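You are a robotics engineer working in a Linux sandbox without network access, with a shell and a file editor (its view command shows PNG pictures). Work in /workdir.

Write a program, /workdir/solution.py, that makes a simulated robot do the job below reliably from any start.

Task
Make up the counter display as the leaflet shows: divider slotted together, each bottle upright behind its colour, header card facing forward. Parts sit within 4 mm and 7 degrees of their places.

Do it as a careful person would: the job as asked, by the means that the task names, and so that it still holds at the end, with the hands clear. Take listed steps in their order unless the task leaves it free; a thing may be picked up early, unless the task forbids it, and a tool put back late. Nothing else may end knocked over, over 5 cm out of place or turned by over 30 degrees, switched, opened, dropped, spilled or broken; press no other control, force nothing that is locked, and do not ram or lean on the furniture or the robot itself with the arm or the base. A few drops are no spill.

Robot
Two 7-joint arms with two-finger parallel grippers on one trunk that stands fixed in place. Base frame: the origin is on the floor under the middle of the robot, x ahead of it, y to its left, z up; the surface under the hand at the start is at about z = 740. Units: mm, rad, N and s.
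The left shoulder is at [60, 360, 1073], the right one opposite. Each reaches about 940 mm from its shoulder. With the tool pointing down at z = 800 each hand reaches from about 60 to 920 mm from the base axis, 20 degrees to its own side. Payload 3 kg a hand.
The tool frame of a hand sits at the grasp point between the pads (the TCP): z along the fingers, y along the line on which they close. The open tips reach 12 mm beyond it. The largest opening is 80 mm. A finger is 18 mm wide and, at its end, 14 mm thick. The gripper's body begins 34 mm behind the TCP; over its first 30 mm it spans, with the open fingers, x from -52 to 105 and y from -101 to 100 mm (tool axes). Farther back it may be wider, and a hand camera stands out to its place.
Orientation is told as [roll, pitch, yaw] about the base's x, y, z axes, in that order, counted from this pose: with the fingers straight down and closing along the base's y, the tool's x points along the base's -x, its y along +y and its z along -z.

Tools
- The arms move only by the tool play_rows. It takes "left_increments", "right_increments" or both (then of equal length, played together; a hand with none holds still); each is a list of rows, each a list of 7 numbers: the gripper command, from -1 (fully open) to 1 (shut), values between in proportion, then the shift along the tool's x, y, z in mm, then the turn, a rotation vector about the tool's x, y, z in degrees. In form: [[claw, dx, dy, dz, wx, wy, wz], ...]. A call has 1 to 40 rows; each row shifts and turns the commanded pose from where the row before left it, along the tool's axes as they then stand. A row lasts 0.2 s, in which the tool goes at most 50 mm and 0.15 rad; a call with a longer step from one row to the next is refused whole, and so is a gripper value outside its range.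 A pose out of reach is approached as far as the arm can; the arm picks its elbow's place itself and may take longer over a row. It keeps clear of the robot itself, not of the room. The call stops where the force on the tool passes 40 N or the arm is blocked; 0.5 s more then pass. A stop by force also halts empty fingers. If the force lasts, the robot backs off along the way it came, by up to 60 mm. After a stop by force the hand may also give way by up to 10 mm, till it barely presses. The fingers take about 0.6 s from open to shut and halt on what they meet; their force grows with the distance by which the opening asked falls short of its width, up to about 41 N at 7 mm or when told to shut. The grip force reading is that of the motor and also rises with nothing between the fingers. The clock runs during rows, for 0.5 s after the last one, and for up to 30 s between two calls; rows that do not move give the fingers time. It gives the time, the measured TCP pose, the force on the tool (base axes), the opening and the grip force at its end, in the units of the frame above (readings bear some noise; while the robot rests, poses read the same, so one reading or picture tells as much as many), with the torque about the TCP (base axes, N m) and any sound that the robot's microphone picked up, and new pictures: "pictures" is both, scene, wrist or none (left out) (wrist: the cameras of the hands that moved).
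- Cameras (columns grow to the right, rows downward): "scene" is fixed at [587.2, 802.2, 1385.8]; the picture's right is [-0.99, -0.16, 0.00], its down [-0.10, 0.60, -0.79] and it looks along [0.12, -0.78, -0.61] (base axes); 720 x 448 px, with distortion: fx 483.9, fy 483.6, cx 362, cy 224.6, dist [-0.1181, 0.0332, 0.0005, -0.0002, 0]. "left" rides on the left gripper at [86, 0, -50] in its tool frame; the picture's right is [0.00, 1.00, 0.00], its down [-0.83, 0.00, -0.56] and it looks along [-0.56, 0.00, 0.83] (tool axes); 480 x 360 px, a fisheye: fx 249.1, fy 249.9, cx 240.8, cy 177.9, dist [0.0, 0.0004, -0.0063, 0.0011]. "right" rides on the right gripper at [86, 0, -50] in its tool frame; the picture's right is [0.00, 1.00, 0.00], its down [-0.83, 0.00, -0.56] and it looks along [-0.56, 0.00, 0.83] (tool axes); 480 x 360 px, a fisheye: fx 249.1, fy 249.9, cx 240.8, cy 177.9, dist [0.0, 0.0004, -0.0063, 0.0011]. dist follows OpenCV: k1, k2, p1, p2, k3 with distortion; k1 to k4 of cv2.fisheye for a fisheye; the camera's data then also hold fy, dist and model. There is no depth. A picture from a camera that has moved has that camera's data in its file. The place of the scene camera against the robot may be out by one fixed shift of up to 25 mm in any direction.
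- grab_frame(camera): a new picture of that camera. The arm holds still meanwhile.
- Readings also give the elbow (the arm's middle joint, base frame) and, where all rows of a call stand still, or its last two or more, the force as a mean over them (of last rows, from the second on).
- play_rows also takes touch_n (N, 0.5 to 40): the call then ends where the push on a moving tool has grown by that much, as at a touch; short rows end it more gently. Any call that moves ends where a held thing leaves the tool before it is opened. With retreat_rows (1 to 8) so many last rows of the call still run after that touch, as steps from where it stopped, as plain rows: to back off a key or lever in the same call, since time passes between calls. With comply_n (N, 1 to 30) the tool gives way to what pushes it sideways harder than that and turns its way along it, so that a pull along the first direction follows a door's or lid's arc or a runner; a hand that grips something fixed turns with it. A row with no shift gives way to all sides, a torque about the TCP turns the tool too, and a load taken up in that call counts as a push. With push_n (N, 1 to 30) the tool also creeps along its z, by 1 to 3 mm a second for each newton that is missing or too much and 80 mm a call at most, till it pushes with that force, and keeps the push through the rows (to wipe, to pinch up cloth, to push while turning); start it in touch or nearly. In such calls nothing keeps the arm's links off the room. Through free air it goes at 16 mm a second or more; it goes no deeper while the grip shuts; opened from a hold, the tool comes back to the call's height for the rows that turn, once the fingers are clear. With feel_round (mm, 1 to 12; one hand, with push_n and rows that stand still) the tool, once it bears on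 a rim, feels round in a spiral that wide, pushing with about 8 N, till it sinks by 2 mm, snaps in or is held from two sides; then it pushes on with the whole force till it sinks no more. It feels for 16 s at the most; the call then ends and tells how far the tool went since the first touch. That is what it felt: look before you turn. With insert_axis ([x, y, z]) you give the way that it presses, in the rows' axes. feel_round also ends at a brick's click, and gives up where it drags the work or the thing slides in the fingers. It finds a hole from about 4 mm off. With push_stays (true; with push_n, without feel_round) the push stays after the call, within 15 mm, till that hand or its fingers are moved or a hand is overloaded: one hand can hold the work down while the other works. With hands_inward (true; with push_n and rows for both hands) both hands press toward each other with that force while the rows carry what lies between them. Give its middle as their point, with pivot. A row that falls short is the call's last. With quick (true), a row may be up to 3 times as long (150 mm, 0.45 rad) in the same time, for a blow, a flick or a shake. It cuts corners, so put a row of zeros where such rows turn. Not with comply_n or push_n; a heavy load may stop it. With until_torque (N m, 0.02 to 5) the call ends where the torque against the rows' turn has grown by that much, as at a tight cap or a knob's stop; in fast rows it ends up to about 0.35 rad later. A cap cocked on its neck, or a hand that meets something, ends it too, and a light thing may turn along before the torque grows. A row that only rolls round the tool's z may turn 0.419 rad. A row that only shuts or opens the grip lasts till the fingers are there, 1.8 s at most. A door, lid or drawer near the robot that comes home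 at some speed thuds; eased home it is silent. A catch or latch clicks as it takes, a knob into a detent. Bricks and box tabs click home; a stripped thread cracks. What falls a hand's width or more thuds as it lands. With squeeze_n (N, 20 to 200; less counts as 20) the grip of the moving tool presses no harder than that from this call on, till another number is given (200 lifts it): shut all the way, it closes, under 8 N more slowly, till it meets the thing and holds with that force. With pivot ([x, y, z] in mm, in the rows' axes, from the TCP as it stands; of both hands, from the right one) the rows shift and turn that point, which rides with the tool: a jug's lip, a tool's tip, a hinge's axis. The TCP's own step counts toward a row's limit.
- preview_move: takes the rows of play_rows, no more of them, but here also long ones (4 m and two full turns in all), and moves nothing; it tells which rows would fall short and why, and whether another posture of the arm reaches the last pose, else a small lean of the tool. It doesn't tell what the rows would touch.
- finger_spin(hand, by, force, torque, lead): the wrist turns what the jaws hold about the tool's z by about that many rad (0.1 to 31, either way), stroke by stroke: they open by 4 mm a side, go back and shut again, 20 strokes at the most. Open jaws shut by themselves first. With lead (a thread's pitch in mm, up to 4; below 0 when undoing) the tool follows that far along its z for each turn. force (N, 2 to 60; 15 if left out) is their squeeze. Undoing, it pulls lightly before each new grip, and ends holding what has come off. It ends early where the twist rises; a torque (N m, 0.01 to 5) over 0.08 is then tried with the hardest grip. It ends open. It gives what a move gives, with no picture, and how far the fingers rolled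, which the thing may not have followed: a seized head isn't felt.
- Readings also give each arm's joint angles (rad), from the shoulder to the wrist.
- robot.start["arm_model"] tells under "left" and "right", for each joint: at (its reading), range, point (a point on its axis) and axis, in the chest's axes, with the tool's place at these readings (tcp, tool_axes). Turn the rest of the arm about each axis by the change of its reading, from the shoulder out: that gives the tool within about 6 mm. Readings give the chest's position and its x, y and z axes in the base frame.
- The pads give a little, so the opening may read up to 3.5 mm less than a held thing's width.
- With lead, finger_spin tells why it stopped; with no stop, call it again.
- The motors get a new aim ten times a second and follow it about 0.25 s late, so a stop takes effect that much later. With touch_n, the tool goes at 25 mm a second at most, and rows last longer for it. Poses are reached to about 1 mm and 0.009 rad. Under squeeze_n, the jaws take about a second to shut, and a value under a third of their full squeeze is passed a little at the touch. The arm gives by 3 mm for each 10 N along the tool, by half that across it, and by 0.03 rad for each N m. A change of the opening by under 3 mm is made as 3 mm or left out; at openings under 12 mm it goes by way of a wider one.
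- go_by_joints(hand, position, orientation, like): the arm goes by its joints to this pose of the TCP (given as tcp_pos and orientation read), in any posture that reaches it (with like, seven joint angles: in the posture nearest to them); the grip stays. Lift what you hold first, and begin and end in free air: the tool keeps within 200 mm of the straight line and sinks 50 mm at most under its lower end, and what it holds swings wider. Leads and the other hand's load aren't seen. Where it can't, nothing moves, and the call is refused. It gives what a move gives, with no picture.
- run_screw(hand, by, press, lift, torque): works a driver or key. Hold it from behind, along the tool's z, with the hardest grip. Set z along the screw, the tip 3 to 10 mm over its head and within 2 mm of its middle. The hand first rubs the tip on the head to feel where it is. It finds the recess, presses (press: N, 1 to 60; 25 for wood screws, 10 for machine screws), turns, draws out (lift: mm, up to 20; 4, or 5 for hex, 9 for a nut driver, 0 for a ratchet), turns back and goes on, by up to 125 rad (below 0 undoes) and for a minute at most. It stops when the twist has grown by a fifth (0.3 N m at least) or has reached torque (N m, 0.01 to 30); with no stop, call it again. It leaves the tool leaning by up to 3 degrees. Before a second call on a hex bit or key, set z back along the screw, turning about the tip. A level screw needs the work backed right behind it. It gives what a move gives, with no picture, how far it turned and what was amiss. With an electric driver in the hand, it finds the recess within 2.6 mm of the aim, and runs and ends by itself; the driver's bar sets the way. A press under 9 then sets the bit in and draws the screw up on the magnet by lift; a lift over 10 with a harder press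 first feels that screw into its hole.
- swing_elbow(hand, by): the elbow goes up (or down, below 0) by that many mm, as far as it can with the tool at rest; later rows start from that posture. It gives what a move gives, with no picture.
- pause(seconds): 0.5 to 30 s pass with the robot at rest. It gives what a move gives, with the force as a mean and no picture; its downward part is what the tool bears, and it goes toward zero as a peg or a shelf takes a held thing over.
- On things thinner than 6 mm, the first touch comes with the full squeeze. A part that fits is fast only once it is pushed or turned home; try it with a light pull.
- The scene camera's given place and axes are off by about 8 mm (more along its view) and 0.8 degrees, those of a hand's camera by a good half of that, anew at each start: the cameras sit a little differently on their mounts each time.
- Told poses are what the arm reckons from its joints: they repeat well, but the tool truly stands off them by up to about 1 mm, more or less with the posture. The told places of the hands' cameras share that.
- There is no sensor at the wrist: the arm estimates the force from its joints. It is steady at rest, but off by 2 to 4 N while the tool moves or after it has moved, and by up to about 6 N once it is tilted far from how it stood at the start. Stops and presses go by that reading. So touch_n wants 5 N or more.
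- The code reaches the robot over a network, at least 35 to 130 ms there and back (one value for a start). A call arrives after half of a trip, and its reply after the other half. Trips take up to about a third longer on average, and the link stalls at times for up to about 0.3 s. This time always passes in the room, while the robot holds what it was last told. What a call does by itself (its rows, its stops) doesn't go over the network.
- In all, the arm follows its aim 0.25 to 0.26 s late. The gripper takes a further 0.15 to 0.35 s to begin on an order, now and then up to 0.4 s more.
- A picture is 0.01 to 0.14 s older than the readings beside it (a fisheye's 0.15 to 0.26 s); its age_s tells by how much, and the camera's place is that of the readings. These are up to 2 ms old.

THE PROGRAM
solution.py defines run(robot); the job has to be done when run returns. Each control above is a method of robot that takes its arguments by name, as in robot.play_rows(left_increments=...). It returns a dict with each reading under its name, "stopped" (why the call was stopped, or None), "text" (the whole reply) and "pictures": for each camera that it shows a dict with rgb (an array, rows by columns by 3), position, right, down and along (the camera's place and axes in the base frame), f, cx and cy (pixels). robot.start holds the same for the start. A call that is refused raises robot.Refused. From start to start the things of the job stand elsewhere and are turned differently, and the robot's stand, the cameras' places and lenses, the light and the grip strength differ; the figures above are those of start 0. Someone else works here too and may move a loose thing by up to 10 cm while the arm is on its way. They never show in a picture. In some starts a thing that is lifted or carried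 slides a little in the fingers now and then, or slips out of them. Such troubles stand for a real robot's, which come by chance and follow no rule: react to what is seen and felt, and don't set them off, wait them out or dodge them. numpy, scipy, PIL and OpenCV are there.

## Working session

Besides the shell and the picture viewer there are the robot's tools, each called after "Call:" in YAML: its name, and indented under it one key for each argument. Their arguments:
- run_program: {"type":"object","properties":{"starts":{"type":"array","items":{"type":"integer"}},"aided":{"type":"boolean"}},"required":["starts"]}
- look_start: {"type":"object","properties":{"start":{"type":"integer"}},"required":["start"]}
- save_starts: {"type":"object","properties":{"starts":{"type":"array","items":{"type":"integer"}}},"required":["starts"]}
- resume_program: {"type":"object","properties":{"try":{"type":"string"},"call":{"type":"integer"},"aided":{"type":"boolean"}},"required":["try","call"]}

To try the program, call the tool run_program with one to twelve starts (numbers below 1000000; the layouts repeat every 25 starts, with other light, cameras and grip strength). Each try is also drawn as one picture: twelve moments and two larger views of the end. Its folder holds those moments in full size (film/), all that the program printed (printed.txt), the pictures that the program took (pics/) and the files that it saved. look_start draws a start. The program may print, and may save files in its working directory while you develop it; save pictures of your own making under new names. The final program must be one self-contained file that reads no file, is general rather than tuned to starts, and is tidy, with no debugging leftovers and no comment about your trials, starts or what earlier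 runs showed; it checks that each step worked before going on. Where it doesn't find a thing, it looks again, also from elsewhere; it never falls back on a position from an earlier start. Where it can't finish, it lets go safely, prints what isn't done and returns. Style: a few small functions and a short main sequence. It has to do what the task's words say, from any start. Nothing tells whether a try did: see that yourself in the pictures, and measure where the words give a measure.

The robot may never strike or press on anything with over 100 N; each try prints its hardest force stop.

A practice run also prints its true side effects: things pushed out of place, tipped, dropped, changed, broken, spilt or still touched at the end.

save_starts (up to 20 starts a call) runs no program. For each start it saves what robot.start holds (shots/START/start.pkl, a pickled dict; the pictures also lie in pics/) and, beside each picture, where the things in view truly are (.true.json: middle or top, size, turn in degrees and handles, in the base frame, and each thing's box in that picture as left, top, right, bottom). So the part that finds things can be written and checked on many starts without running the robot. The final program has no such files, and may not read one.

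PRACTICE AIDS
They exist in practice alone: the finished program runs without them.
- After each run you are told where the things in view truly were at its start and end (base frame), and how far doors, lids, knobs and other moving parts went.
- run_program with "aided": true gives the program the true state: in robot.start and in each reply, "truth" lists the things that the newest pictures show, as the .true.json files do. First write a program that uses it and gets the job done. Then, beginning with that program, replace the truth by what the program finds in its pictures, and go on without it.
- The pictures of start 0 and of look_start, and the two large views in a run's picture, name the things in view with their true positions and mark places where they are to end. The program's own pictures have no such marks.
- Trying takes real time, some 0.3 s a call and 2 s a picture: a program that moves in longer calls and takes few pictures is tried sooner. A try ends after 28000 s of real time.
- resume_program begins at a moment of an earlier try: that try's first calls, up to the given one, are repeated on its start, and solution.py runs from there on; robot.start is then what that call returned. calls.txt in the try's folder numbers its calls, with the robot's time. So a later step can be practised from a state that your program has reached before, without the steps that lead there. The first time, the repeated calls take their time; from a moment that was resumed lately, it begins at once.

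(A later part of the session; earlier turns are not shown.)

```bash
cd /workdir; cat src/p4*.py; cat src/p5*.py
```

```text
# ---------------------------------------------------------------- moving

UPPER_ARM, FOREARM = 327, 393


class Unfinished(Exception):
    """A step that could not be done."""


class Setback(Exception):
    """Something that calls for another attempt at a step."""


class Arm:
    """One arm with its gripper, its camera and what it holds."""

    def __init__(self, robot, side):
        self.robot, self.side, self.other = robot, side, None
        self.outward = 1 if side == 'left' else -1
        self.shoulder = np.array([60, 360 * self.outward, 1073])
        self.aside = pose(400, 500 * self.outward, 1060)
        self.mount, self.gains = np.eye(4), white_balance(robot.start['pictures'][side]['rgb'])
        self.claw = -1.0
        self.load = self.in_hand = None
        self.glances = itertools.cycle((0, 30, -30))
        self.read(robot.start)
        self.aim = self.last_held = self.pose

    def read(self, reply):
        self.pose = pose(*reply[self.side + '_tcp_pos'], *np.degrees(reply[self.side + '_orientation']))
        self.gap = reply[self.side + '_finger_gap']
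        self.is_blocked = bool(reply.get('stopped')) or np.linalg.norm(reply[self.side + '_ft_force']) > 15

    def bearing(self, hands):
        return np.degrees(np.arctan2(hands[..., 1, 3] - self.shoulder[1], hands[..., 0, 3] - self.shoulder[0]))

    def twist(self, hands):
        """How far the wrist is turned from the middle of its range at these hand poses."""
        return wrap(heading(hands) - self.bearing(hands) + 45 * self.outward)

    def wrist(self, hands):
        """Where the forearm ends at these hand poses: behind the hand and off its axis, toward the shoulder."""
        axis = hands[..., :3, 2]
        to_shoulder = self.shoulder - hands[..., :3, 3]
        radial = to_shoulder - (to_shoulder * axis).sum(-1, keepdims=True) * axis
        return hands[..., :3, 3] + 207 * axis + 88 * radial / np.linalg.norm(radial, axis=-1, keepdims=True)

    def bend(self, hands):
        """How far the hand points inward of the forearm at these poses, with the elbow on top."""
        x, y, z = np.moveaxis(self.wrist(hands) - self.shoulder, -1, 0)
        level, direct = np.hypot(x, y), np.sqrt(x * x + y * y + z * z)
        at_wrist = np.arccos(np.minimum((direct ** 2 + FOREARM ** 2 - UPPER_ARM ** 2) / (2 * direct * FOREARM), 1))
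        lean = np.arctan2(-(hands[..., 0, 2] * x + hands[..., 1, 2] * y) / level, hands[..., 2, 2])
        return 78 + np.degrees(np.arctan2(z, level) - at_wrist - lean)

    def strain(self, hands, margin=0):
        """How far these hand poses lie beyond the arm's comfortable reach, twist and bend (0 where they don't)."""
        stretch = np.linalg.norm(self.wrist(hands) - self.shoulder, axis=-1)
        excesses = stretch + margin - 700, np.abs(self.twist(hands)) - 155, -28 - self.bend(hands)
        return np.maximum(excesses, 0).sum(0)

    def within_reach(self, hand):
        """The nearest pose to this one that the arm takes comfortably."""
        hand = hand.copy()
        for _ in range(150):
            twist = self.twist(hand)
            hand[:3, :3] = pose(yaw=np.clip(twist, -154, 154) - twist)[:3, :3] @ hand[:3, :3]
            if np.linalg.norm(self.wrist(hand) - self.shoulder) <= 700:
                break
            hand[:2, 3] += (self.shoulder[:2] - hand[:2, 3]) * 0.004
        return hand

    def way(self, start, end, step):
        """Poses from start to end, with the wrist turning the way round that its range allows."""
        def parts(hand):
            lean = Rotation.from_matrix((hand @ pose(yaw=-heading(hand)))[:3, :3]).as_rotvec(degrees=True)
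            return np.r_[hand[:3, 3], lean[:2], self.twist(hand) + self.bearing(hand) - 45 * self.outward]

        def whole(x, y, z, about_x, about_y, yaw):
            lean = Rotation.from_rotvec([about_x, about_y, 0], degrees=True).as_matrix()
            hand = pose(x, y, z, yaw=yaw)
            hand[:3, :3] = lean @ hand[:3, :3]
            return hand

        first, last = parts(start), parts(end)
        count = max(np.linalg.norm((last - first)[:3]) / step, np.abs(last - first)[3:].sum() / min(8, step / 2), 1)
        return [whole(*each) for each in np.linspace(first, last, int(np.ceil(count)) + 1)[1:]]

    def is_at(self, hand):
        return np.abs(numbers(inverse(hand) @ self.pose) * (1, 1, 1, 3, 3, 3)).max() < 3.5

    def move(self, *targets, step=40, **options):
        """Moves through the targets in straight lines. Tells whether it got there without a stop."""
        path = [self.aim]
        for target in targets:
            path += self.way(path[-1], target, step)
        for first in range(0, len(path) - 1, 40):
            piece, rows = path[first:first + 41], []
            for before, after in zip(piece, piece[1:]):
                change = inverse(before) @ after
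                turn = Rotation.from_matrix(change[:3, :3]).as_rotvec(degrees=True)
                rows.append([self.claw, *(np.r_[change[:3, 3], turn] * (-1, 1, -1, -1, 1, -1)).tolist()])
            reply = self.robot.play_rows(**{self.side + '_increments': rows}, **options)
            self.read(reply)
            error = numbers(inverse(piece[-1]) @ self.pose)
            astray = bool(reply['stopped']) or not self.is_at(piece[-1])
            self.aim = self.pose if astray else piece[-1] @ pose(*0.25 * error)
            log(' ', self.side[0], numbers(piece[-1]), 'e', error, 'g', self.gap, 'F', reply[self.side + '_ft_force'], reply['stopped'] or ('ASTRAY' if astray else ''))  #D
            if self.load:
                self.last_held = self.other.last_held = self.pose
            if self.load and self.claw == 1 and self.gap < 0.8:
                self.load = None
                raise Setback(f'something slipped out of the {self.side} hand')
            if astray:
                return False
        return True

    def go(self, *targets, step=40):
        """A move through free air, which has to arrive."""
        if not self.move(*targets, step=step):
            nearest = np.argmin([apart(target, self.pose) for target in targets])
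            if self.is_blocked or not self.move(*targets[nearest:], step=step):
                raise Setback(f'the {self.side} arm is held up')

    def open(self, gap, **options):
        if self.claw != 1 - gap / 40:
            self.claw = 1 - gap / 40
            self.move(self.aim, **options)

    def rise(self, height, step=40):
        if self.aim[2, 3] < height - 2:
            self.go(self.within_reach(at_height(self.aim, height)), step=step)

    def get_ready(self, gap):
        """Opens the empty hand so far, once it is above everything on the table."""
        self.rise(990)
        self.open(gap)

    def is_near(self, target):
        """Whether the target lies just about straight above or below the hand."""
        offset = np.abs(target - self.aim)
        return offset[:2, 3].max() < 8 and offset[:3, :3].max() < 0.1

    def swing(self, hand):
        """Goes by the joints to a pose high over the table, so that the elbow comes back to its place on top."""
        posture = -self.outward * self.bearing(hand), 20, 0, 105, 0, 70, self.outward * self.twist(hand) - 45
        with contextlib.suppress(self.robot.Refused):
            self.read(self.robot.go_by_joints(hand=self.side, position=hand[:3, 3].tolist(),
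                                              orientation=np.radians(numbers(hand)[3:]).tolist(),
                                              like=np.radians(posture).tolist()))
            self.aim = self.pose
        log(' ', self.side[0], 'swing', numbers(hand), 'e', numbers(inverse(hand) @ self.pose), '' if self.is_at(hand) else 'MISSED')  #D
        if not self.is_at(hand):
            self.go(hand)

    def travel(self, target):
        """Goes up, over everything on the table, and down to the target, with the other arm out of the way."""
        if target is not self.aside:
            self.other.park()
        height, step = 1035 if self.load is HEADER else 990, 30 if self.load else 40
        above = self.within_reach(at_height(target, max(height, target[2, 3])))
        if not self.is_near(target):
            self.rise(height, step)
            if self.load:
                self.go(above, step=step)
            else:
                self.swing(above)
        if not self.is_at(target):
            self.go(target, step=step)

    def park(self):
        if apart(self.pose, self.aside) > 10:
            self.travel(self.aside)

    def look(self):
        self.robot.pause(seconds=0.5)
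        picture = self.robot.grab_frame(camera=self.side)['pictures'][self.side]
        return View(picture, self.mount, self.gains, [(hand_in_view(self.gap), self.pose)])

    def carried(self):
        return [(self.load, self.pose @ self.in_hand)] if self.load else []

    def holding(self, place):
        """The hand pose at which the load has this pose."""
        return place @ inverse(self.in_hand)


# ---------------------------------------------------------------- what is where

class Holder:
    """The box or the stand: its pose, and the poses in its frame of the parts that are in it."""

    def __init__(self, name, shape, pattern):
        self.name, self.shape, self.pattern = name, shape, pattern
        self.place = self.home = self.settled = None
        self.parts, self.shifted = {}, False

    def contents(self, but=None):
        return [(CARDS.get(name, BOTTLE), self.place @ local) for name, local in self.parts.items() if name != but]

    def things(self, but=None):
        return [(self.shape, self.place)] * (self is not but) + self.contents(but)


class Bottle:
    def __init__(self, colour, place):
        self.colour, self.place = colour, place

    def middle(self):
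        return self.place @ pose(z=57)


class Scene:
    """What is known of the table."""

    def __init__(self):
        self.box, self.stand = Holder('box', BOX, BOX_PATTERN), Holder('stand', STAND, STAND_PATTERN)
        self.slots = {name: pose(0, y, 8) for name, y in zip(CARDS, SLOTS)}
        self.stand.parts = dict(self.slots)
        self.bottles, self.misses, self.handled, self.homes = [], [], set(), {}
        self.labels = self.spots = self.edge = None
        self.fixtures = np.empty((0, 3))
        self.bounds = (280, -640), (1060, 660)

    def missing(self, colour):
        """How many bottles of this colour are neither in the box nor known to be on the table."""
        known = [self.labels[cell[1]] for cell in self.box.parts if cell not in CARDS]
        known += [bottle.colour for bottle in self.bottles]
        return (len(ROWS) if colour in COLOURS else 1) - known.count(colour)

    def loose(self, but=None):
        return [(BOTTLE, bottle.place) for bottle in self.bottles if bottle is not but]

    def things(self, but=None):
        """Everything as (shape, pose) pairs, but for one holder, part or bottle."""
        return self.box.things(but) + self.stand.things(but) + self.loose(but)

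    def obstacles(self, but=None):
        return np.r_[cloud(self.things(but)), self.fixtures]


def cloud(things):
    """Points that stand for these (shape, pose) pairs as obstacles."""
    return np.concatenate([np.empty((0, 3)), *(apply(place, shape.points[::1 if shape is BOTTLE else 5])
                                               for shape, place in things)])


def crowding(room, places, obstacles):
    """How deep the obstacle points reach into the room at each of these poses."""
    centres = places[..., :2, 3].reshape(-1, 2)
    near = obstacles[((obstacles[:, :2] > centres.min(0) - 190) & (obstacles[:, :2] < centres.max(0) + 190)).all(1)]
    local = (near - places[..., None, :3, 3]) @ places[..., :3, :3]
    return room.depth(local).max(-1, initial=0)


def trouble(arm, hands, obstacles, lift=0, margin=0, room=HAND_ROOM):
    """0 for hand poses that the arm reaches, also that much higher, without touching anything."""
    hands = np.asarray(hands)
    low_enough = obstacles[obstacles[:, 2] > hands[..., 2, 3].min() - 60]
    wrist_room = np.linalg.norm(low_enough - arm.wrist(hands)[..., None, :], axis=-1).min(-1, initial=200)
    return (np.maximum(arm.strain(hands, margin), arm.strain(pose(z=lift) @ hands, margin))
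            + crowding(room, hands, low_enough) + np.maximum(70 * (2 - hands[..., 2, 2]) - wrist_room, 0))


def facing(arm, place):
    """This place, turned along the arm's bearing."""
    return pose(*place[:3, 3], yaw=arm.bearing(place))


def low_way(arm, scene, target):
    """Hand poses that take the load to above the target, rising no sooner and no higher than the things in its way ask."""
    obstacles, room, height = scene.obstacles(), LOAD_ROOMS[arm.load], arm.aim[2, 3]
    level, way = np.array([arm.aim, *arm.way(arm.aim, at_height(target, height), 25)]), []
    for index in range(1, len(level)):
        for needed in np.arange(height, 1090, 8):
            ahead = np.array([at_height(hand, needed) for hand in level[index - 1:index + 2]])
            loads = ahead @ arm.in_hand
            if (min(apply(load, room.points)[:, 2].min() for load in loads) > TABLE - 6
                    and crowding(HAND_ROOM, ahead, obstacles).max() == crowding(room, loads, obstacles).max() == 0):
                break
        if index == len(level) - 1:
            needed = max(needed, target[2, 3])
        if needed > height + 1:
            way += [at_height(level[index - 1], each) for each in (height, needed)[index == 1:]]
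            height = needed
    return [arm.within_reach(hand) for hand in (*way, at_height(level[-1], height))]


def open_spot(arm, scene):
    """A pose for the held card on the nearest open table, and one from which the other hand's camera faces it there."""
    helper, shape, obstacles = arm.other, arm.load, scene.obstacles()
    lane = np.array([pose(x, 0, 32) for x in (-shape.half_length, 0, shape.half_length)])
    room = np.minimum(KDTree(obstacles[:, :2]).query(scene.spots)[0], scene.spots[:, 0] - scene.spots[0, 0] + 80)
    lack = shape.half_length + 60 - room
    costs = np.linalg.norm(scene.spots - (arm.aim @ arm.in_hand)[:2, 3], axis=1) + 6 * np.maximum(lack, 0)
    for spot in scene.spots[costs.argsort()]:
        sight = facing(helper, pose(*spot, TABLE))
        place, eye = sight @ pose(yaw=-100), sight @ pose(-250, 0, 260, pitch=-30)
        if helper.strain(eye) == 0 and trouble(arm, place @ lane, obstacles, 210).max() == 0:
            return place, eye
    raise Unfinished('there is no open spot that both arms reach')


def holds(shape):
    """Where a card can be gripped, as (pose with z pointing out of it, its size from there, the thickness gripped).

    That is over any edge, or from a face across a strip's width. The header's front has to face the usual way.
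    """
    x, z = shape.half_length, shape.height / 2
    sides = [(pose(pitch=pitch), x, z, 3) for pitch in (0, 180)] + [(pose(pitch=pitch), z - 5, x, 3) for pitch in (90, -90)]
    sides += [(pose(roll=roll), x, 1.5, shape.height) for roll in (90, -90) if shape is not HEADER]
    return [(pose(z=z) @ turn @ pose(share * along, 0, out, yaw=yaw), 2 * out, thickness) for turn, along, out, thickness in sides
            for share in np.linspace(-0.8, 0.8, 7) for yaw in ((0,) if shape is HEADER else (0, 180))]


def hook(hold, size, thickness, depth, roll, pitch):
    """The opening and the hand poses that put a finger under a card's edge and raise the card into line with the hand."""
    gap = min(thickness + 13 + 8 * round((1.3 * depth + 3) * np.tan(np.radians(abs(roll))) / 8), 80)
    aside, far_edge = np.sign(roll) * (gap - thickness - 6) / 2, hold @ pose(z=-size)
    angles = np.linspace(0, roll - np.degrees(np.arcsin(aside / size)), 7) if roll else [0]
    return gap, np.array([far_edge @ pose(roll=angle) @ pose(z=size) @ pose(roll=roll - angle)
                          @ pose(0, -aside, 12 - depth, pitch=pitch) for angle in angles])


def loose_grip(arm, scene, shape, place):
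    """The best way to take a card that leans or lies on something: the opening, the hand's way, its hold and the thickness."""
    obstacles = np.concatenate([scene.obstacles(), *(apply(at, each.filling()) for each, at in scene.things() if each is not BOTTLE)])
    card, options = apply(place, shape.filling(4)), []
    for (hold, size, thickness), depth in itertools.product(holds(shape), (22, 14, 8)):
        for roll, pitch in grid(np.arange(-70, 71, 10) if thickness == 3 else [0], np.arange(-45, 46, 15)):
            up, r, p = (place @ hold)[2, :3], np.radians(roll), np.radians(pitch)
            upright = up[0] * np.sin(p) + (up[2] * np.cos(r) - up[1] * np.sin(r)) * np.cos(p)
            if upright > 0.65 and roll * up[1] <= 0:
                drawback = (roll / 40) ** 2 + (pitch / 50) ** 2 + 3 * (1 - upright) + 20 / depth + np.linalg.norm(hold[:3, 3] - (0, 0, shape.height / 2)) / 50
                options.append((drawback, hold, size, thickness, depth, roll, pitch))
    for drawback, hold, size, thickness, depth, roll, pitch in sorted(options, key=lambda option: option[0]):
        gap, way = hook(place @ hold, size, thickness, depth, roll, pitch)
        room = close_room(gap, 0)
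        x, _, z = apply(way[0], room.points).T
        if (not ((x > scene.edge - 4) & (z < TABLE)).any() and crowding(close_room(gap, gap - 2), way[0], card) == 0
                and trouble(arm, way[[0, -1]], obstacles, 60, room=room).max() == 0):
            log('loose grip', drawback, numbers(hold), thickness, gap, depth, roll, pitch, 'of', len(options))  #D
            return gap, way, hold @ pose(z=12 - depth, pitch=pitch), thickness
    return None


def drag_hands(arm, scene, shape, place):
    """From where to where a press on its middle drags a lying card, on the first stretch of its way to the table's edge."""
    obstacles, middle = scene.obstacles(), apply(place, (0, 0, shape.height / 2))
    room = Blocks((-shape.half_length - 6, shape.half_length + 6, -90, 90, -6, shape.height + 6))
    ahead = min(scene.edge + 35 - middle[0], 0)
    routes = [np.r_[np.linspace((0, 0, 0), (0, aside, 0), 9), np.linspace((0, aside, 0), (ahead, aside + slant * ahead, 0), 9)]
              for aside in range(-300, 301, 50) for slant in (0, 0.4, -0.4, 1, -1, 2, -2)]
    for route in sorted(routes, key=lambda route: np.linalg.norm(np.diff(route, axis=0), axis=1).sum()):
        squeezed = crowding(room, np.array([pose(*shift) @ place for shift in route]), obstacles)
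        stretch = route[8] if route[8].any() else route[-1]
        stretch = stretch * 120 / max(np.linalg.norm(stretch), 120)
        hands = np.array([[pose(*middle + shift, yaw=yaw) @ pose(z=13.5) for shift in (0, stretch)] for yaw in range(0, 360, 30)])
        troubles = trouble(arm, hands, obstacles, 60).max(1)
        if squeezed.max() < squeezed[0] + 3 and troubles.min() == 0 and abs(place[2, 1]) > 0.8:
            return hands[troubles.argmin()]
    raise Unfinished('a card was dropped where the hand has no grip on it')


def card_places(name):
    """The poses in the box that will do for this card."""
    return [PLACES[name]] if name == 'header' else [PLACES[name], PLACES[name] @ pose(yaw=180)]


def cell_places(row, column):
    """The poses of a bottle in a cell that put the fingers between its neighbours, the camera in front first."""
    return [pose(COLUMNS[column], ROWS[row], FLOOR, yaw=yaw) for yaw in (45, 135, -45, -135)]


def entries(shape, places):
    """For each of these poses in the box, the hand poses that put a thing there: at the end, and tipped on the way in."""
    pitch = 4 * np.sign(GRIPS[shape][0, 3])
    stages = pose(), pose(z=30, pitch=pitch), pose(z=30, pitch=-pitch * (shape is SHORT))
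    return np.array([[place @ stage @ GRIPS[shape] for stage in stages] for place in places])


def easiest(arm, scene, shape, places):
    """Of these poses in the box, the one at which the hand has the most reach and room."""
    obstacles = np.r_[cloud(scene.stand.things() + scene.loose()), scene.fixtures]
    troubles = trouble(arm, scene.box.place @ entries(shape, places), obstacles, 120).max(1)
    return places[(troubles + np.arange(len(places)) / 100).argmin()]


def jobs_at_box(scene, left, right):
    """For each arm, the hand poses in the box's frame that it still needs, as groups of equally good choices."""
    cards = [entries(CARDS[name], (card_places(name) * 2)[:2]) for name in CARDS if name not in scene.box.parts]
    cells = [entries(BOTTLE, cell_places(row, column)[:2])[:, :1] for row in (0, 1) for column in (0, 3)]
    return (left, np.array(cards)), (right, np.array(cells))


def between(start, end, count=7):
    first, last = numbers(start), numbers(end)
    last[YAW] = first[YAW] + wrap(last[YAW] - first[YAW])
    return np.array([pose(*each) for each in np.linspace(first, last, count)])


WALL_GRIPS = [pose(x, y, z, yaw=yaw + turn) for turn in (0, 180) for x, y, z, yaw in (
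    *((x, -49, 47, 0) for x in COLUMNS[[1, 2, 0, 3]]), *((x, y, 47, 90) for x in (-91, 91) for y in ROWS),
    *((x, 49, 63, 0) for x in COLUMNS))]


def box_drag(arms, start, end, obstacles):
    """An arm and a grip on a wall by which the box can be slid from start to end, or None."""
    way = between(start, end)
    squeezed = crowding(BOX_ROOM, way, obstacles)
    if squeezed.max() > squeezed[0] + 1:
        return None
    for grip, arm in itertools.product(WALL_GRIPS, arms):
        hands = way @ grip
        if np.ptp(arm.twist(hands)) < 180 and arm.strain(hands).max() == 0 and trouble(arm, hands, obstacles, 130).max() == 0:
            return arm, grip
    return None


def plan_box(scene, left, right, obstacles):
    """The least move of the box after which both arms have reach and room to fill it.

    Gives the trouble that remains, the box's pose, and the arm and grip that slide it there (none: it stays).
    """
    needs, free = jobs_at_box(scene, left, right), [arm for arm in (left, right) if not arm.load]
    start = scene.box.place
    x, y, _, _, _, yaw = numbers(start)
    front = cloud([(BOX, scene.box.home), (STAND, scene.stand.home), *scene.loose()])[:, 0].min() - 40

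    def remaining(box):
        return (sum(trouble(arm, box @ hands, obstacles, 120, 6).max(2).min(1).max() for arm, hands in needs)
                + max(front - apply(box, BOX.points[::20])[:, 0].min(), 0))

    best, least = (start, ()), remaining(start) - 4
    moves = grid(np.arange(-260, 21, 10), np.arange(-200, 201, 10), np.arange(-90, 91, 15))
    efforts = (np.hypot(*moves.T[:2]) + 0.8 * np.abs(moves[:, 2])) / 40
    for effort, (dx, dy, turn) in zip(np.sort(efforts), moves[efforts.argsort()]):
        if effort >= least:
            break
        if max(np.hypot(x + dx - arm.shoulder[0], y + dy - arm.shoulder[1]) for arm in (left, right)) > 800:
            continue
        box = pose(x + dx, y + dy, TABLE, yaw=yaw + turn)
        if effort + sum(arm.strain(box @ hands, 6).max(2).min(1).max() for arm, hands in needs) < least:
            cost = effort + remaining(box)
            if cost < least and (drag := box_drag(free, start, box, obstacles)):
                best, least = (box, drag), cost
    log('plan', numbers(best[0] @ inverse(pose(x, y, TABLE)))[5] - yaw, (best[0] - start)[:2, 3], remaining(best[0]))  #D
    return remaining(best[0]), *best


def plan_stand(stand, left):
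    """Where the stand has to be, drawn along its length, for the left arm to reach all that is in it."""
    grips = np.array([place @ GRIPS[HEADER] for place in (pose(0, SLOTS[4], 8), HEADER_ASIDE)])
    for pull in (0, *range(20, 220, 10)):
        place = stand.place @ pose(y=-pull)
        if left.strain(pose(z=120) @ place @ grips).max() <= (0 if pull else 5):
            break
    return place


def cap_grip(lean):
    """The hand on a bottle's cap, leaning so far from its axis, with the fingertips clear of the bottle's shoulder."""
    angle = np.radians(abs(lean))
    return pose(z=81.5 + 12 * np.cos(angle) + 9 * np.sin(angle), pitch=lean)


def bottle_grip(arm, place, obstacles):
    """The best hand pose for a bottle at this pose, and its drawback: 0 for the best kind of grip without trouble.

    A standing bottle is best taken from above; for a far one the hand leans toward the robot. A lying one is best
    taken aslant from its tip, since it can then be stood up at once, and else from above, leaning clear of its neighbours.
    """
    if is_upright(place):
        options = [(2 * (lean > 0) + lean / 100, facing(arm, place) @ pose(yaw=turn) @ cap_grip(lean))
                   for lean in range(0, 45, 5)
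                   for turn in ((180, 165, 195, 150, 210) if lean else (0, 30, -30, 60, -60, 90, -90))]
    else:
        aslant = pose(z=1.5) @ place @ cap_grip(-45)
        options = [(2 * (abs(arm.twist(aslant)) > 110), aslant)]
        for z, turn, roll, pitch in grid([50, 25, 90], [0, 180], [0, 18, -18], [0, 25]):
            hand = place @ pose(z=z, pitch=-90) @ pose(roll=roll, pitch=pitch, yaw=turn) @ pose(z=0.4 * abs(roll))
            options.append((1 + (abs(roll) + pitch) / 50, hand))
    drawbacks, hands = map(np.array, zip(*options))
    drawbacks = drawbacks + trouble(arm, hands, obstacles, 50, 0 if is_upright(place) else 20)
    return hands[drawbacks.argmin()], drawbacks.min()


def resting_places(arm, spot):
    """The poses on a spot that the load can be given: upright if the hold allows, else a bottle's tip toward the robot."""
    spot = facing(arm, pose(*spot, TABLE))
    if arm.in_hand[2, 2] > 0.5:
        return [spot @ pose(yaw=turn) for turn in (heading(arm.aim) - arm.bearing(arm.aim), 0, 180)]
    return [spot @ pose(yaw=turn) @ (LYING if arm.load is BOTTLE else FLAT) for turn in (180, 135, 225)]


def free_place(arm, scene, near, keep_from):
    """Where to put the load down, so that the hand has room now and the right hand easily takes a bottle later."""
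    obstacles, right = scene.obstacles(), min(arm, arm.other, key=lambda each: each.outward)
    footprints = KDTree(obstacles[:, :2])
    distances = np.array([np.linalg.norm(scene.spots - place[:2, 3], axis=1) for place in (near, *keep_from)])
    for spot in scene.spots[np.argsort(distances[0] + 6 * np.maximum(220 - distances[1:], 0).sum(0))]:
        for place in resting_places(arm, spot):
            if (footprints.query(apply(place, arm.load.points)[:, :2])[0].min() > 25
                    and trouble(arm, arm.holding(place), obstacles, 50) == 0
                    and (arm.load is not BOTTLE or bottle_grip(right, place, obstacles)[1] == 0)):
                return place
    raise Unfinished('there is no free spot on the table')
```

```bash
cd /workdir; cat src/p6*.py
```

```text
# ---------------------------------------------------------------- finding things

def over(arm, place, height, turn=0):
    """A pose from which the arm's camera looks down on this place."""
    return arm.within_reach(pose(*place[:2, 3], height, yaw=heading(place) + turn))


def locate(view, shape, place, blockers, free=ON_TABLE):
    """Fits a yellow or brown thing that stands near this pose. Gives the pose and how well its outline matches."""
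    place = search_edges(view, shape, place, {X: 14, Y: 14, YAW: 4}, blockers, by_colour=True)
    place, quality = fit(view, shape, place, free, blockers, by_colour=True)
    return fit(view, shape, place, free, blockers)[0], quality


def reach(arm, scene, hand):
    """Takes the hand to this pose, keeping what it carries low over the table."""
    if arm.load and not arm.is_near(hand):
        arm.other.park()
        arm.go(*low_way(arm, scene, hand), hand, step=25)
    else:
        arm.travel(hand)


def look_round(arm, *holders):
    """Views that cover the arm's half of the table, and the ground close round these holders."""
    views, turn = [], next(arm.glances)
    hands = [pose(x, y * arm.outward, 1080, yaw=turn) for x, y in ((480, 330), (720, 330), (720, 100), (480, 100))]
    hands += [over(arm, facing(arm, holder.place), 1060, turn + side) for holder in holders for side in (90, -90)]
    arm.get_ready(80)
    for hand in hands:
        arm.travel(hand)
        views.append(arm.look())
    return views


def whole_table(scene, views):
    return Plan(views, *scene.bounds, 5)


def erase(views, things):
    for view, thing in itertools.product(views, things):
        view.erase(*thing)


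def list_bottles(scene, views, yaws=()):
    """Notes the loose bottles that these views show, the clearest of each colour."""
    scene.bottles = []
    for colour, place in whole_table(scene, views).bottles(yaws, scene.misses):
        is_fixture = (np.linalg.norm(scene.fixtures[:, :2] - apply(place, (0, 0, 57))[:2], axis=1) < (12 if is_upright(place) else 40)).any()
        if scene.missing(colour) and not is_fixture:
            scene.bottles.append(Bottle(colour, place))


def survey(left, right, scene):
    """Finds the stand, the box and the bottles, and calibrates both cameras on the box."""
    views = {arm: look_round(arm) for arm in (left, right)}
    all_views = views[left] + views[right]
    for holder in (scene.stand, scene.box):
        holder.place, score = whole_table(scene, all_views).best(holder.pattern, np.arange(-180, 180, 4))
        log(holder.name, numbers(holder.place), score)  #D
        if score < 0.5:
            raise Setback(f'the {holder.name} is not in sight')
        erase(all_views, holder.things())
    list_bottles(scene, all_views)
    first, second = (calibrate_camera(arm, scene, views[arm]) for arm in (right, left))
    if abs(heading(inverse(first) @ second)) > 90:
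        raise Setback("the box's front can't be told from its back")
    list_bottles(scene, all_views)
    if len(scene.bottles) < 2:
        raise Setback('the bottles are not in sight')
    map_table(scene, all_views)
    scene.edge = front_edge(views[left] + views[right], scene.spots[0, 0])
    log('edge', scene.edge)  #D
    search(left, scene, scene.stand)
    scene.box.home, scene.stand.home = scene.box.place, scene.stand.place
    scene.bounds = scene.spots[0] - 130, scene.spots[-1] + 130


def map_table(scene, views):
    """Notes the fixtures, the spots where things can be put down, and where the bottles that aren't needed belong."""
    places = np.array([place[:2, 3] for _, place in scene.things()])
    (front, right), (back, left) = places.min(0), places.max(0)
    fixtures = whole_table(scene, views).fixtures()
    scene.fixtures = fixtures[(fixtures[:, 0] > front + 100) & (BOX_ROOM.depth(apply(inverse(scene.box.place), fixtures)) < -25)]
    scene.spots = grid(np.arange(front, back, 15), np.arange(right - 160, left + 170, 15))
    scene.homes = {bottle.colour: bottle.place for bottle in scene.bottles if bottle.colour not in COLOURS}


def sight_box(views, box, blockers):
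    """Fits the box in view after view, each time from what the earlier ones have shown.

    Gives the summed quality of the sightings, the camera's mounting error, the box's pose and the misfit.
    """
    mount, misfit, sightings, qualities = np.eye(4), np.inf, {}, {}
    for view in views * 2:
        view.camera = view.told @ mount
        seen, qualities[view] = locate(view, BOX, box, blockers, range(6))
        points = view.outline(BOX, seen, blockers)[0][::4]
        sightings.pop(view, None)
        if qualities[view] > 0.8 and len(points) > 60:
            sightings[view] = view, points, view.project(apply(seen, points))
            mount, box, misfit = calibrate(list(sightings.values()), box)
    log('sight', np.array(list(qualities.values())), len(sightings))  #D
    return sum(qualities[view] for view in sightings), mount, box, misfit


def calibrate_camera(arm, scene, views):
    """Adds views of the box from four sides to learn how the camera sits. Gives the box's pose, the right way round."""
    box, near_views = scene.box, []
    blockers = scene.things(but=box)
    for turn, side, height in ((100, 35, 890), (35, -35, 1040), (-35, 35, 890), (-100, -35, 1040)):
        hand = arm.within_reach(facing(arm, box.place) @ pose(z=height - TABLE, yaw=turn * arm.outward) @ pose(y=side))
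        if crowding(HAND_ROOM, hand, cloud(blockers)) > 0:
            hand[2, 3] = 940
        arm.travel(hand)
        near_views.append(arm.look())
    views[:0] = sorted(near_views, key=lambda view: -view.told[2, 3])
    quality, mount, place, misfit = max((sight_box(views, box.place @ pose(yaw=turn), blockers) for turn in (0, 180)),
                                        key=lambda result: result[0])
    log('mount', numbers(mount), 'box', numbers(place), quality, misfit)  #D
    if quality < 4 or misfit > 1:
        raise Setback(f"the {arm.side} camera's pictures of the box don't agree")
    arm.mount, box.place = mount, place
    for view in views:
        view.camera = view.told @ mount
    return place


def measure(arm, scene, holder, view, place):
    """Where the view shows the box or the stand near this pose, and how sure that is."""
    holder.place, before = place, holder.place
    blockers = scene.things(but=holder) + arm.carried()
    holder.place = before
    place, _ = locate(view, holder.shape, place, blockers)
    return place, agreement(view, holder.shape, place, blockers)


def search(arm, scene, holder):
    """Looks for the box or the stand from high up, all round the place where it was last seen."""
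    views, (x, y, _, _, _, yaw) = [], numbers(holder.place)
    for turn in (0, 50, -50, 100, -100):
        arm.travel(over(arm, facing(arm, holder.place), 1060, turn))
        views.append(arm.look())
        views[-1].blockers += arm.carried()
        erase(views[-1:], [thing for other in (scene.box, scene.stand) if other is not holder for thing in other.things()])
        patch = Plan(views, (x - 260, y - 260), (x + 260, y + 260), 4)
        guesses = holder.place, patch.best(holder.pattern, yaw + np.arange(-45, 46, 3))[0]
        place, sureness = best(measure(arm, scene, holder, views[-1], guess) for guess in guesses)
        log('search', holder.name, numbers(place)[[0, 1, 5]], sureness)  #D
        if sureness > 0.65:
            holder.place = place
            return
    raise Unfinished(f'the {holder.name} is not in sight')


def confirm(arm, scene, holder, hand):
    """Goes to this hand pose and measures the box or the stand from there. Gives the view."""
    for doubt in (0.55, 0):
        reach(arm, scene, hand)
        view, expected = arm.look(), holder.place
        place, sureness = measure(arm, scene, holder, view, expected)
        log('confirm', holder.name, numbers(place)[[0, 1, 5]], 'moved', numbers(inverse(expected) @ place)[[0, 1, 5]], sureness)  #D
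        if sureness >= doubt and apart(place, expected) < 7:
            holder.place = place
            return view
        search(arm, scene, holder)
        if apart(holder.place, expected) > 5:
            break
    raise Setback(f'the {holder.name} is not where it was')


def find_card(arm, scene, holder, name, spot, turn, spans, least=0.45):
    """Measures a card in the box or the stand from above a spot in its frame. Tells whether it is there."""
    shape = CARDS[name]
    arm.get_ready(80)
    for glance in (0, 20, -20):
        hand = over(arm, holder.place @ holder.parts[name] @ spot, 1030 if shape is HEADER else 940, turn + glance)
        view, expected = confirm(arm, scene, holder, hand), holder.place @ holder.parts[name]
        blockers = scene.things(but=name)
        place, quality = fit(view, shape, search_edges(view, shape, expected, spans, blockers), sorted({Y, *spans}), blockers)
        log('find_card', name, numbers(inverse(holder.place) @ place), quality)  #D
        if quality > least:
            if abs((inverse(expected) @ place)[0, 3]) < 2.5:
                place = shifted(place, [X], -(inverse(expected) @ place)[0, 3])
            holder.parts[name] = inverse(holder.place) @ place
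            return True
    return False


def is_in_slot(arm, scene, name):
    """Looks whether a card stands in its slot, into which it may also have dropped back, and takes note of it."""
    stand, spot = scene.stand, pose(-20 if name == 'header' else 10, -15)
    span, least = (8, 0.45) if name in stand.parts else (22, 0.6)
    stand.parts.setdefault(name, scene.slots[name])
    if find_card(arm, scene, stand, name, spot, 45, {X: span, ROLL: 3}, least):
        scene.slots[name] = stand.parts[name]
    else:
        del stand.parts[name]
    return name in stand.parts


def find_fallen(arm, scene, name):
    """Looks from all round for a card that has been dropped, first from high up and then from nearer. Gives its pose."""
    shape, middle, glance = CARDS[name], arm.last_held, next(arm.glances)
    arm.get_ready(80)
    for height, radius in ((1080, 240), (1000 if shape is HEADER else 960, 60)):
        views = []
        for turn in range(-140, 141, 70):
            arm.travel(arm.within_reach(facing(arm, at_height(middle, height)) @ pose(yaw=turn + glance - 45) @ pose(-70)))
            views.append(arm.look())
        erase(views, [thing for thing in scene.things() if thing[0] in (STAND, SHORT, LONG)])
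        middle, score = CardSearch(views, shape).around(middle[:3, 3], radius)
        log('fallen', numbers(middle), score)  #D
    if score < 0.3:
        raise Setback(f'the {name} was dropped and is not in sight')
    return middle @ pose(z=-shape.height / 2)


def lies_flat(shape, place):
    return apply(place, shape.points)[:, 2].max() < TABLE + 9


def measure_flat(arm, scene, name, place):
    """Measures a strip that lies flat near this pose. Gives it as a thing of its own, with its top toward -y."""
    shape = CARDS[name]
    corners = zip(apply(FLAT, shape.low), apply(FLAT, shape.high))
    strip = Holder(name, Blocks(*(np.transpose(pair).ravel() for pair in corners)), flat_pattern(shape))
    strip.place = pose(*apply(place, (0, 0, 29))[:2], TABLE, yaw=numbers(place)[YAW])
    view = confirm(arm, scene, strip, over(arm, facing(arm, strip.place), 900))
    log('sides', [fit(view, strip.shape, strip.place @ pose(yaw=turn), ON_TABLE, scene.things())[1] for turn in (0, 180)])  #D
    strip.place = best(fit(view, strip.shape, strip.place @ pose(yaw=turn), ON_TABLE, scene.things()) for turn in (0, 180))[0]
    return strip


def read_labels(arms, scene):
    """The colours on the box's front, from its -x end."""
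    patches = [grid(x + np.arange(-12, 13, 3), [-51.5], np.arange(33, 42, 2)) for x in COLUMNS]
    hues = [np.empty((0, 2))] * len(patches)
    for turn in (0, 35, -35, 60, -60):
        hand = scene.box.place @ pose(y=-50, yaw=90 + turn) @ pose(-60, 0, 200)
        arm = min(arms, key=lambda arm: arm.strain(hand))
        view = confirm(arm, scene, scene.box, arm.within_reach(hand))
        for index, patch in enumerate(patches):
            points = apply(scene.box.place, patch)
            points = points[view.sees(points, scene.things())]
            if len(points):
                hues[index] = np.r_[hues[index], hue_of(sample(view.smooth, view.project(points)[None])[0])]
        if min(map(len, hues)) > 15:
            seen = [np.median(each, axis=0) for each in hues]
            log('labels', np.array(seen).ravel() * 100)  #D
            return min(itertools.permutations(COLOURS),
                       key=lambda order: np.square(np.subtract(seen, [HUES[colour] for colour in order])).sum())
    raise Unfinished("the colours on the box can't be read")


def find_bottles(arm, scene):
    """Looks over the table anew for the loose bottles, with the other hand's camera too if one is missing."""
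    views = []
    for each in (arm,) if arm.other.load else (arm, arm.other):
        views += look_round(each, scene.box)
        erase(views, scene.box.things() + scene.stand.things())
        list_bottles(scene, views, range(0, 360, 10))
        if not any(map(scene.missing, COLOURS)):
            break


def measure_standing(view, colour, place, blockers, span):
    """Where the view shows a bottle upright near this pose, and how well it matches (0 if the colour is another)."""
    for share in (1, 0.3):
        place = search_edges(view, BOTTLE, place, {X: share * span, Y: share * span}, blockers)
    place, quality = fit(view, BOTTLE, place, (X, Y), blockers)
    log('  bottle', colour, place[:2, 3], quality, view.share(colour, apply(place, ring(10, 88))))  #D
    return place, quality * (view.share(colour, apply(place, ring(10, 88))) > 0.6)


def spot_bottle(view, colour, near, blockers):
    """Where the view shows a bottle round this place, upright or on its side, and how well its edges and colours match."""
    erase([view], blockers)
    patch, spans = Plan([view], near[:2, 3] - 130, near[:2, 3] + 130, 2), {Y: 4, Z: 10, ROLL: 4}
    standing, first_score = patch.best(standing_pattern(colour), [0])
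    standing, first = measure_standing(view, colour, standing, blockers, 8)
    lying, second_score = patch.best(lying_pattern(colour), np.arange(0, 360, 4))
    lying, second = fit(view, BOTTLE, search_edges(view, BOTTLE, lying @ LYING, spans, blockers), list(spans), blockers)
    log('  spot', colour, 'up', standing[:2, 3], first_score, first, 'lying', apply(lying, (0, 0, 57))[:2], second_score, second)  #D
    return best([(standing, first + first_score), (lying, second + second_score)])


def measure_bottle(arm, scene, bottle):
    """Measures a loose bottle from where the hand is."""
    view, blockers = arm.look(), scene.things(but=bottle)
    if is_upright(bottle.place):
        place, quality = measure_standing(view, bottle.colour, bottle.place, blockers, 14)
        if quality > 0.42:
            bottle.place = place
            return
    place, quality = spot_bottle(view, bottle.colour, bottle.middle(), blockers)
    if quality < 1.52:
        scene.misses.append(bottle.place)
        find_bottles(arm, scene)
        raise Setback(f'a {bottle.colour} bottle is not where it was')
    bottle.place = place


def find_bottle(arm, scene, bottle):
    arm.get_ready(48)
    arm.travel(over(arm, facing(arm, bottle.middle()), 930, 30 * (len(scene.misses) % 2)))
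    measure_bottle(arm, scene, bottle)


def is_filled(arm, scene, cell):
    """Looks whether a bottle of the right colour stands in this cell, and takes note of it."""
    box = scene.box
    local = box.parts.setdefault(cell, easiest(arm, scene, BOTTLE, cell_places(*cell)))
    arm.open(48)
    for height in (45, 100):
        view = confirm(arm, scene, box, box.place @ local @ GRIPS[BOTTLE] @ pose(z=height))
        place, quality = measure_standing(view, scene.labels[cell[1]], box.place @ local, scene.things(but=cell), 4)
        if quality > 0.35 and apart(place, box.place @ local) < 5:
            return True
    del box.parts[cell]
    return False
```

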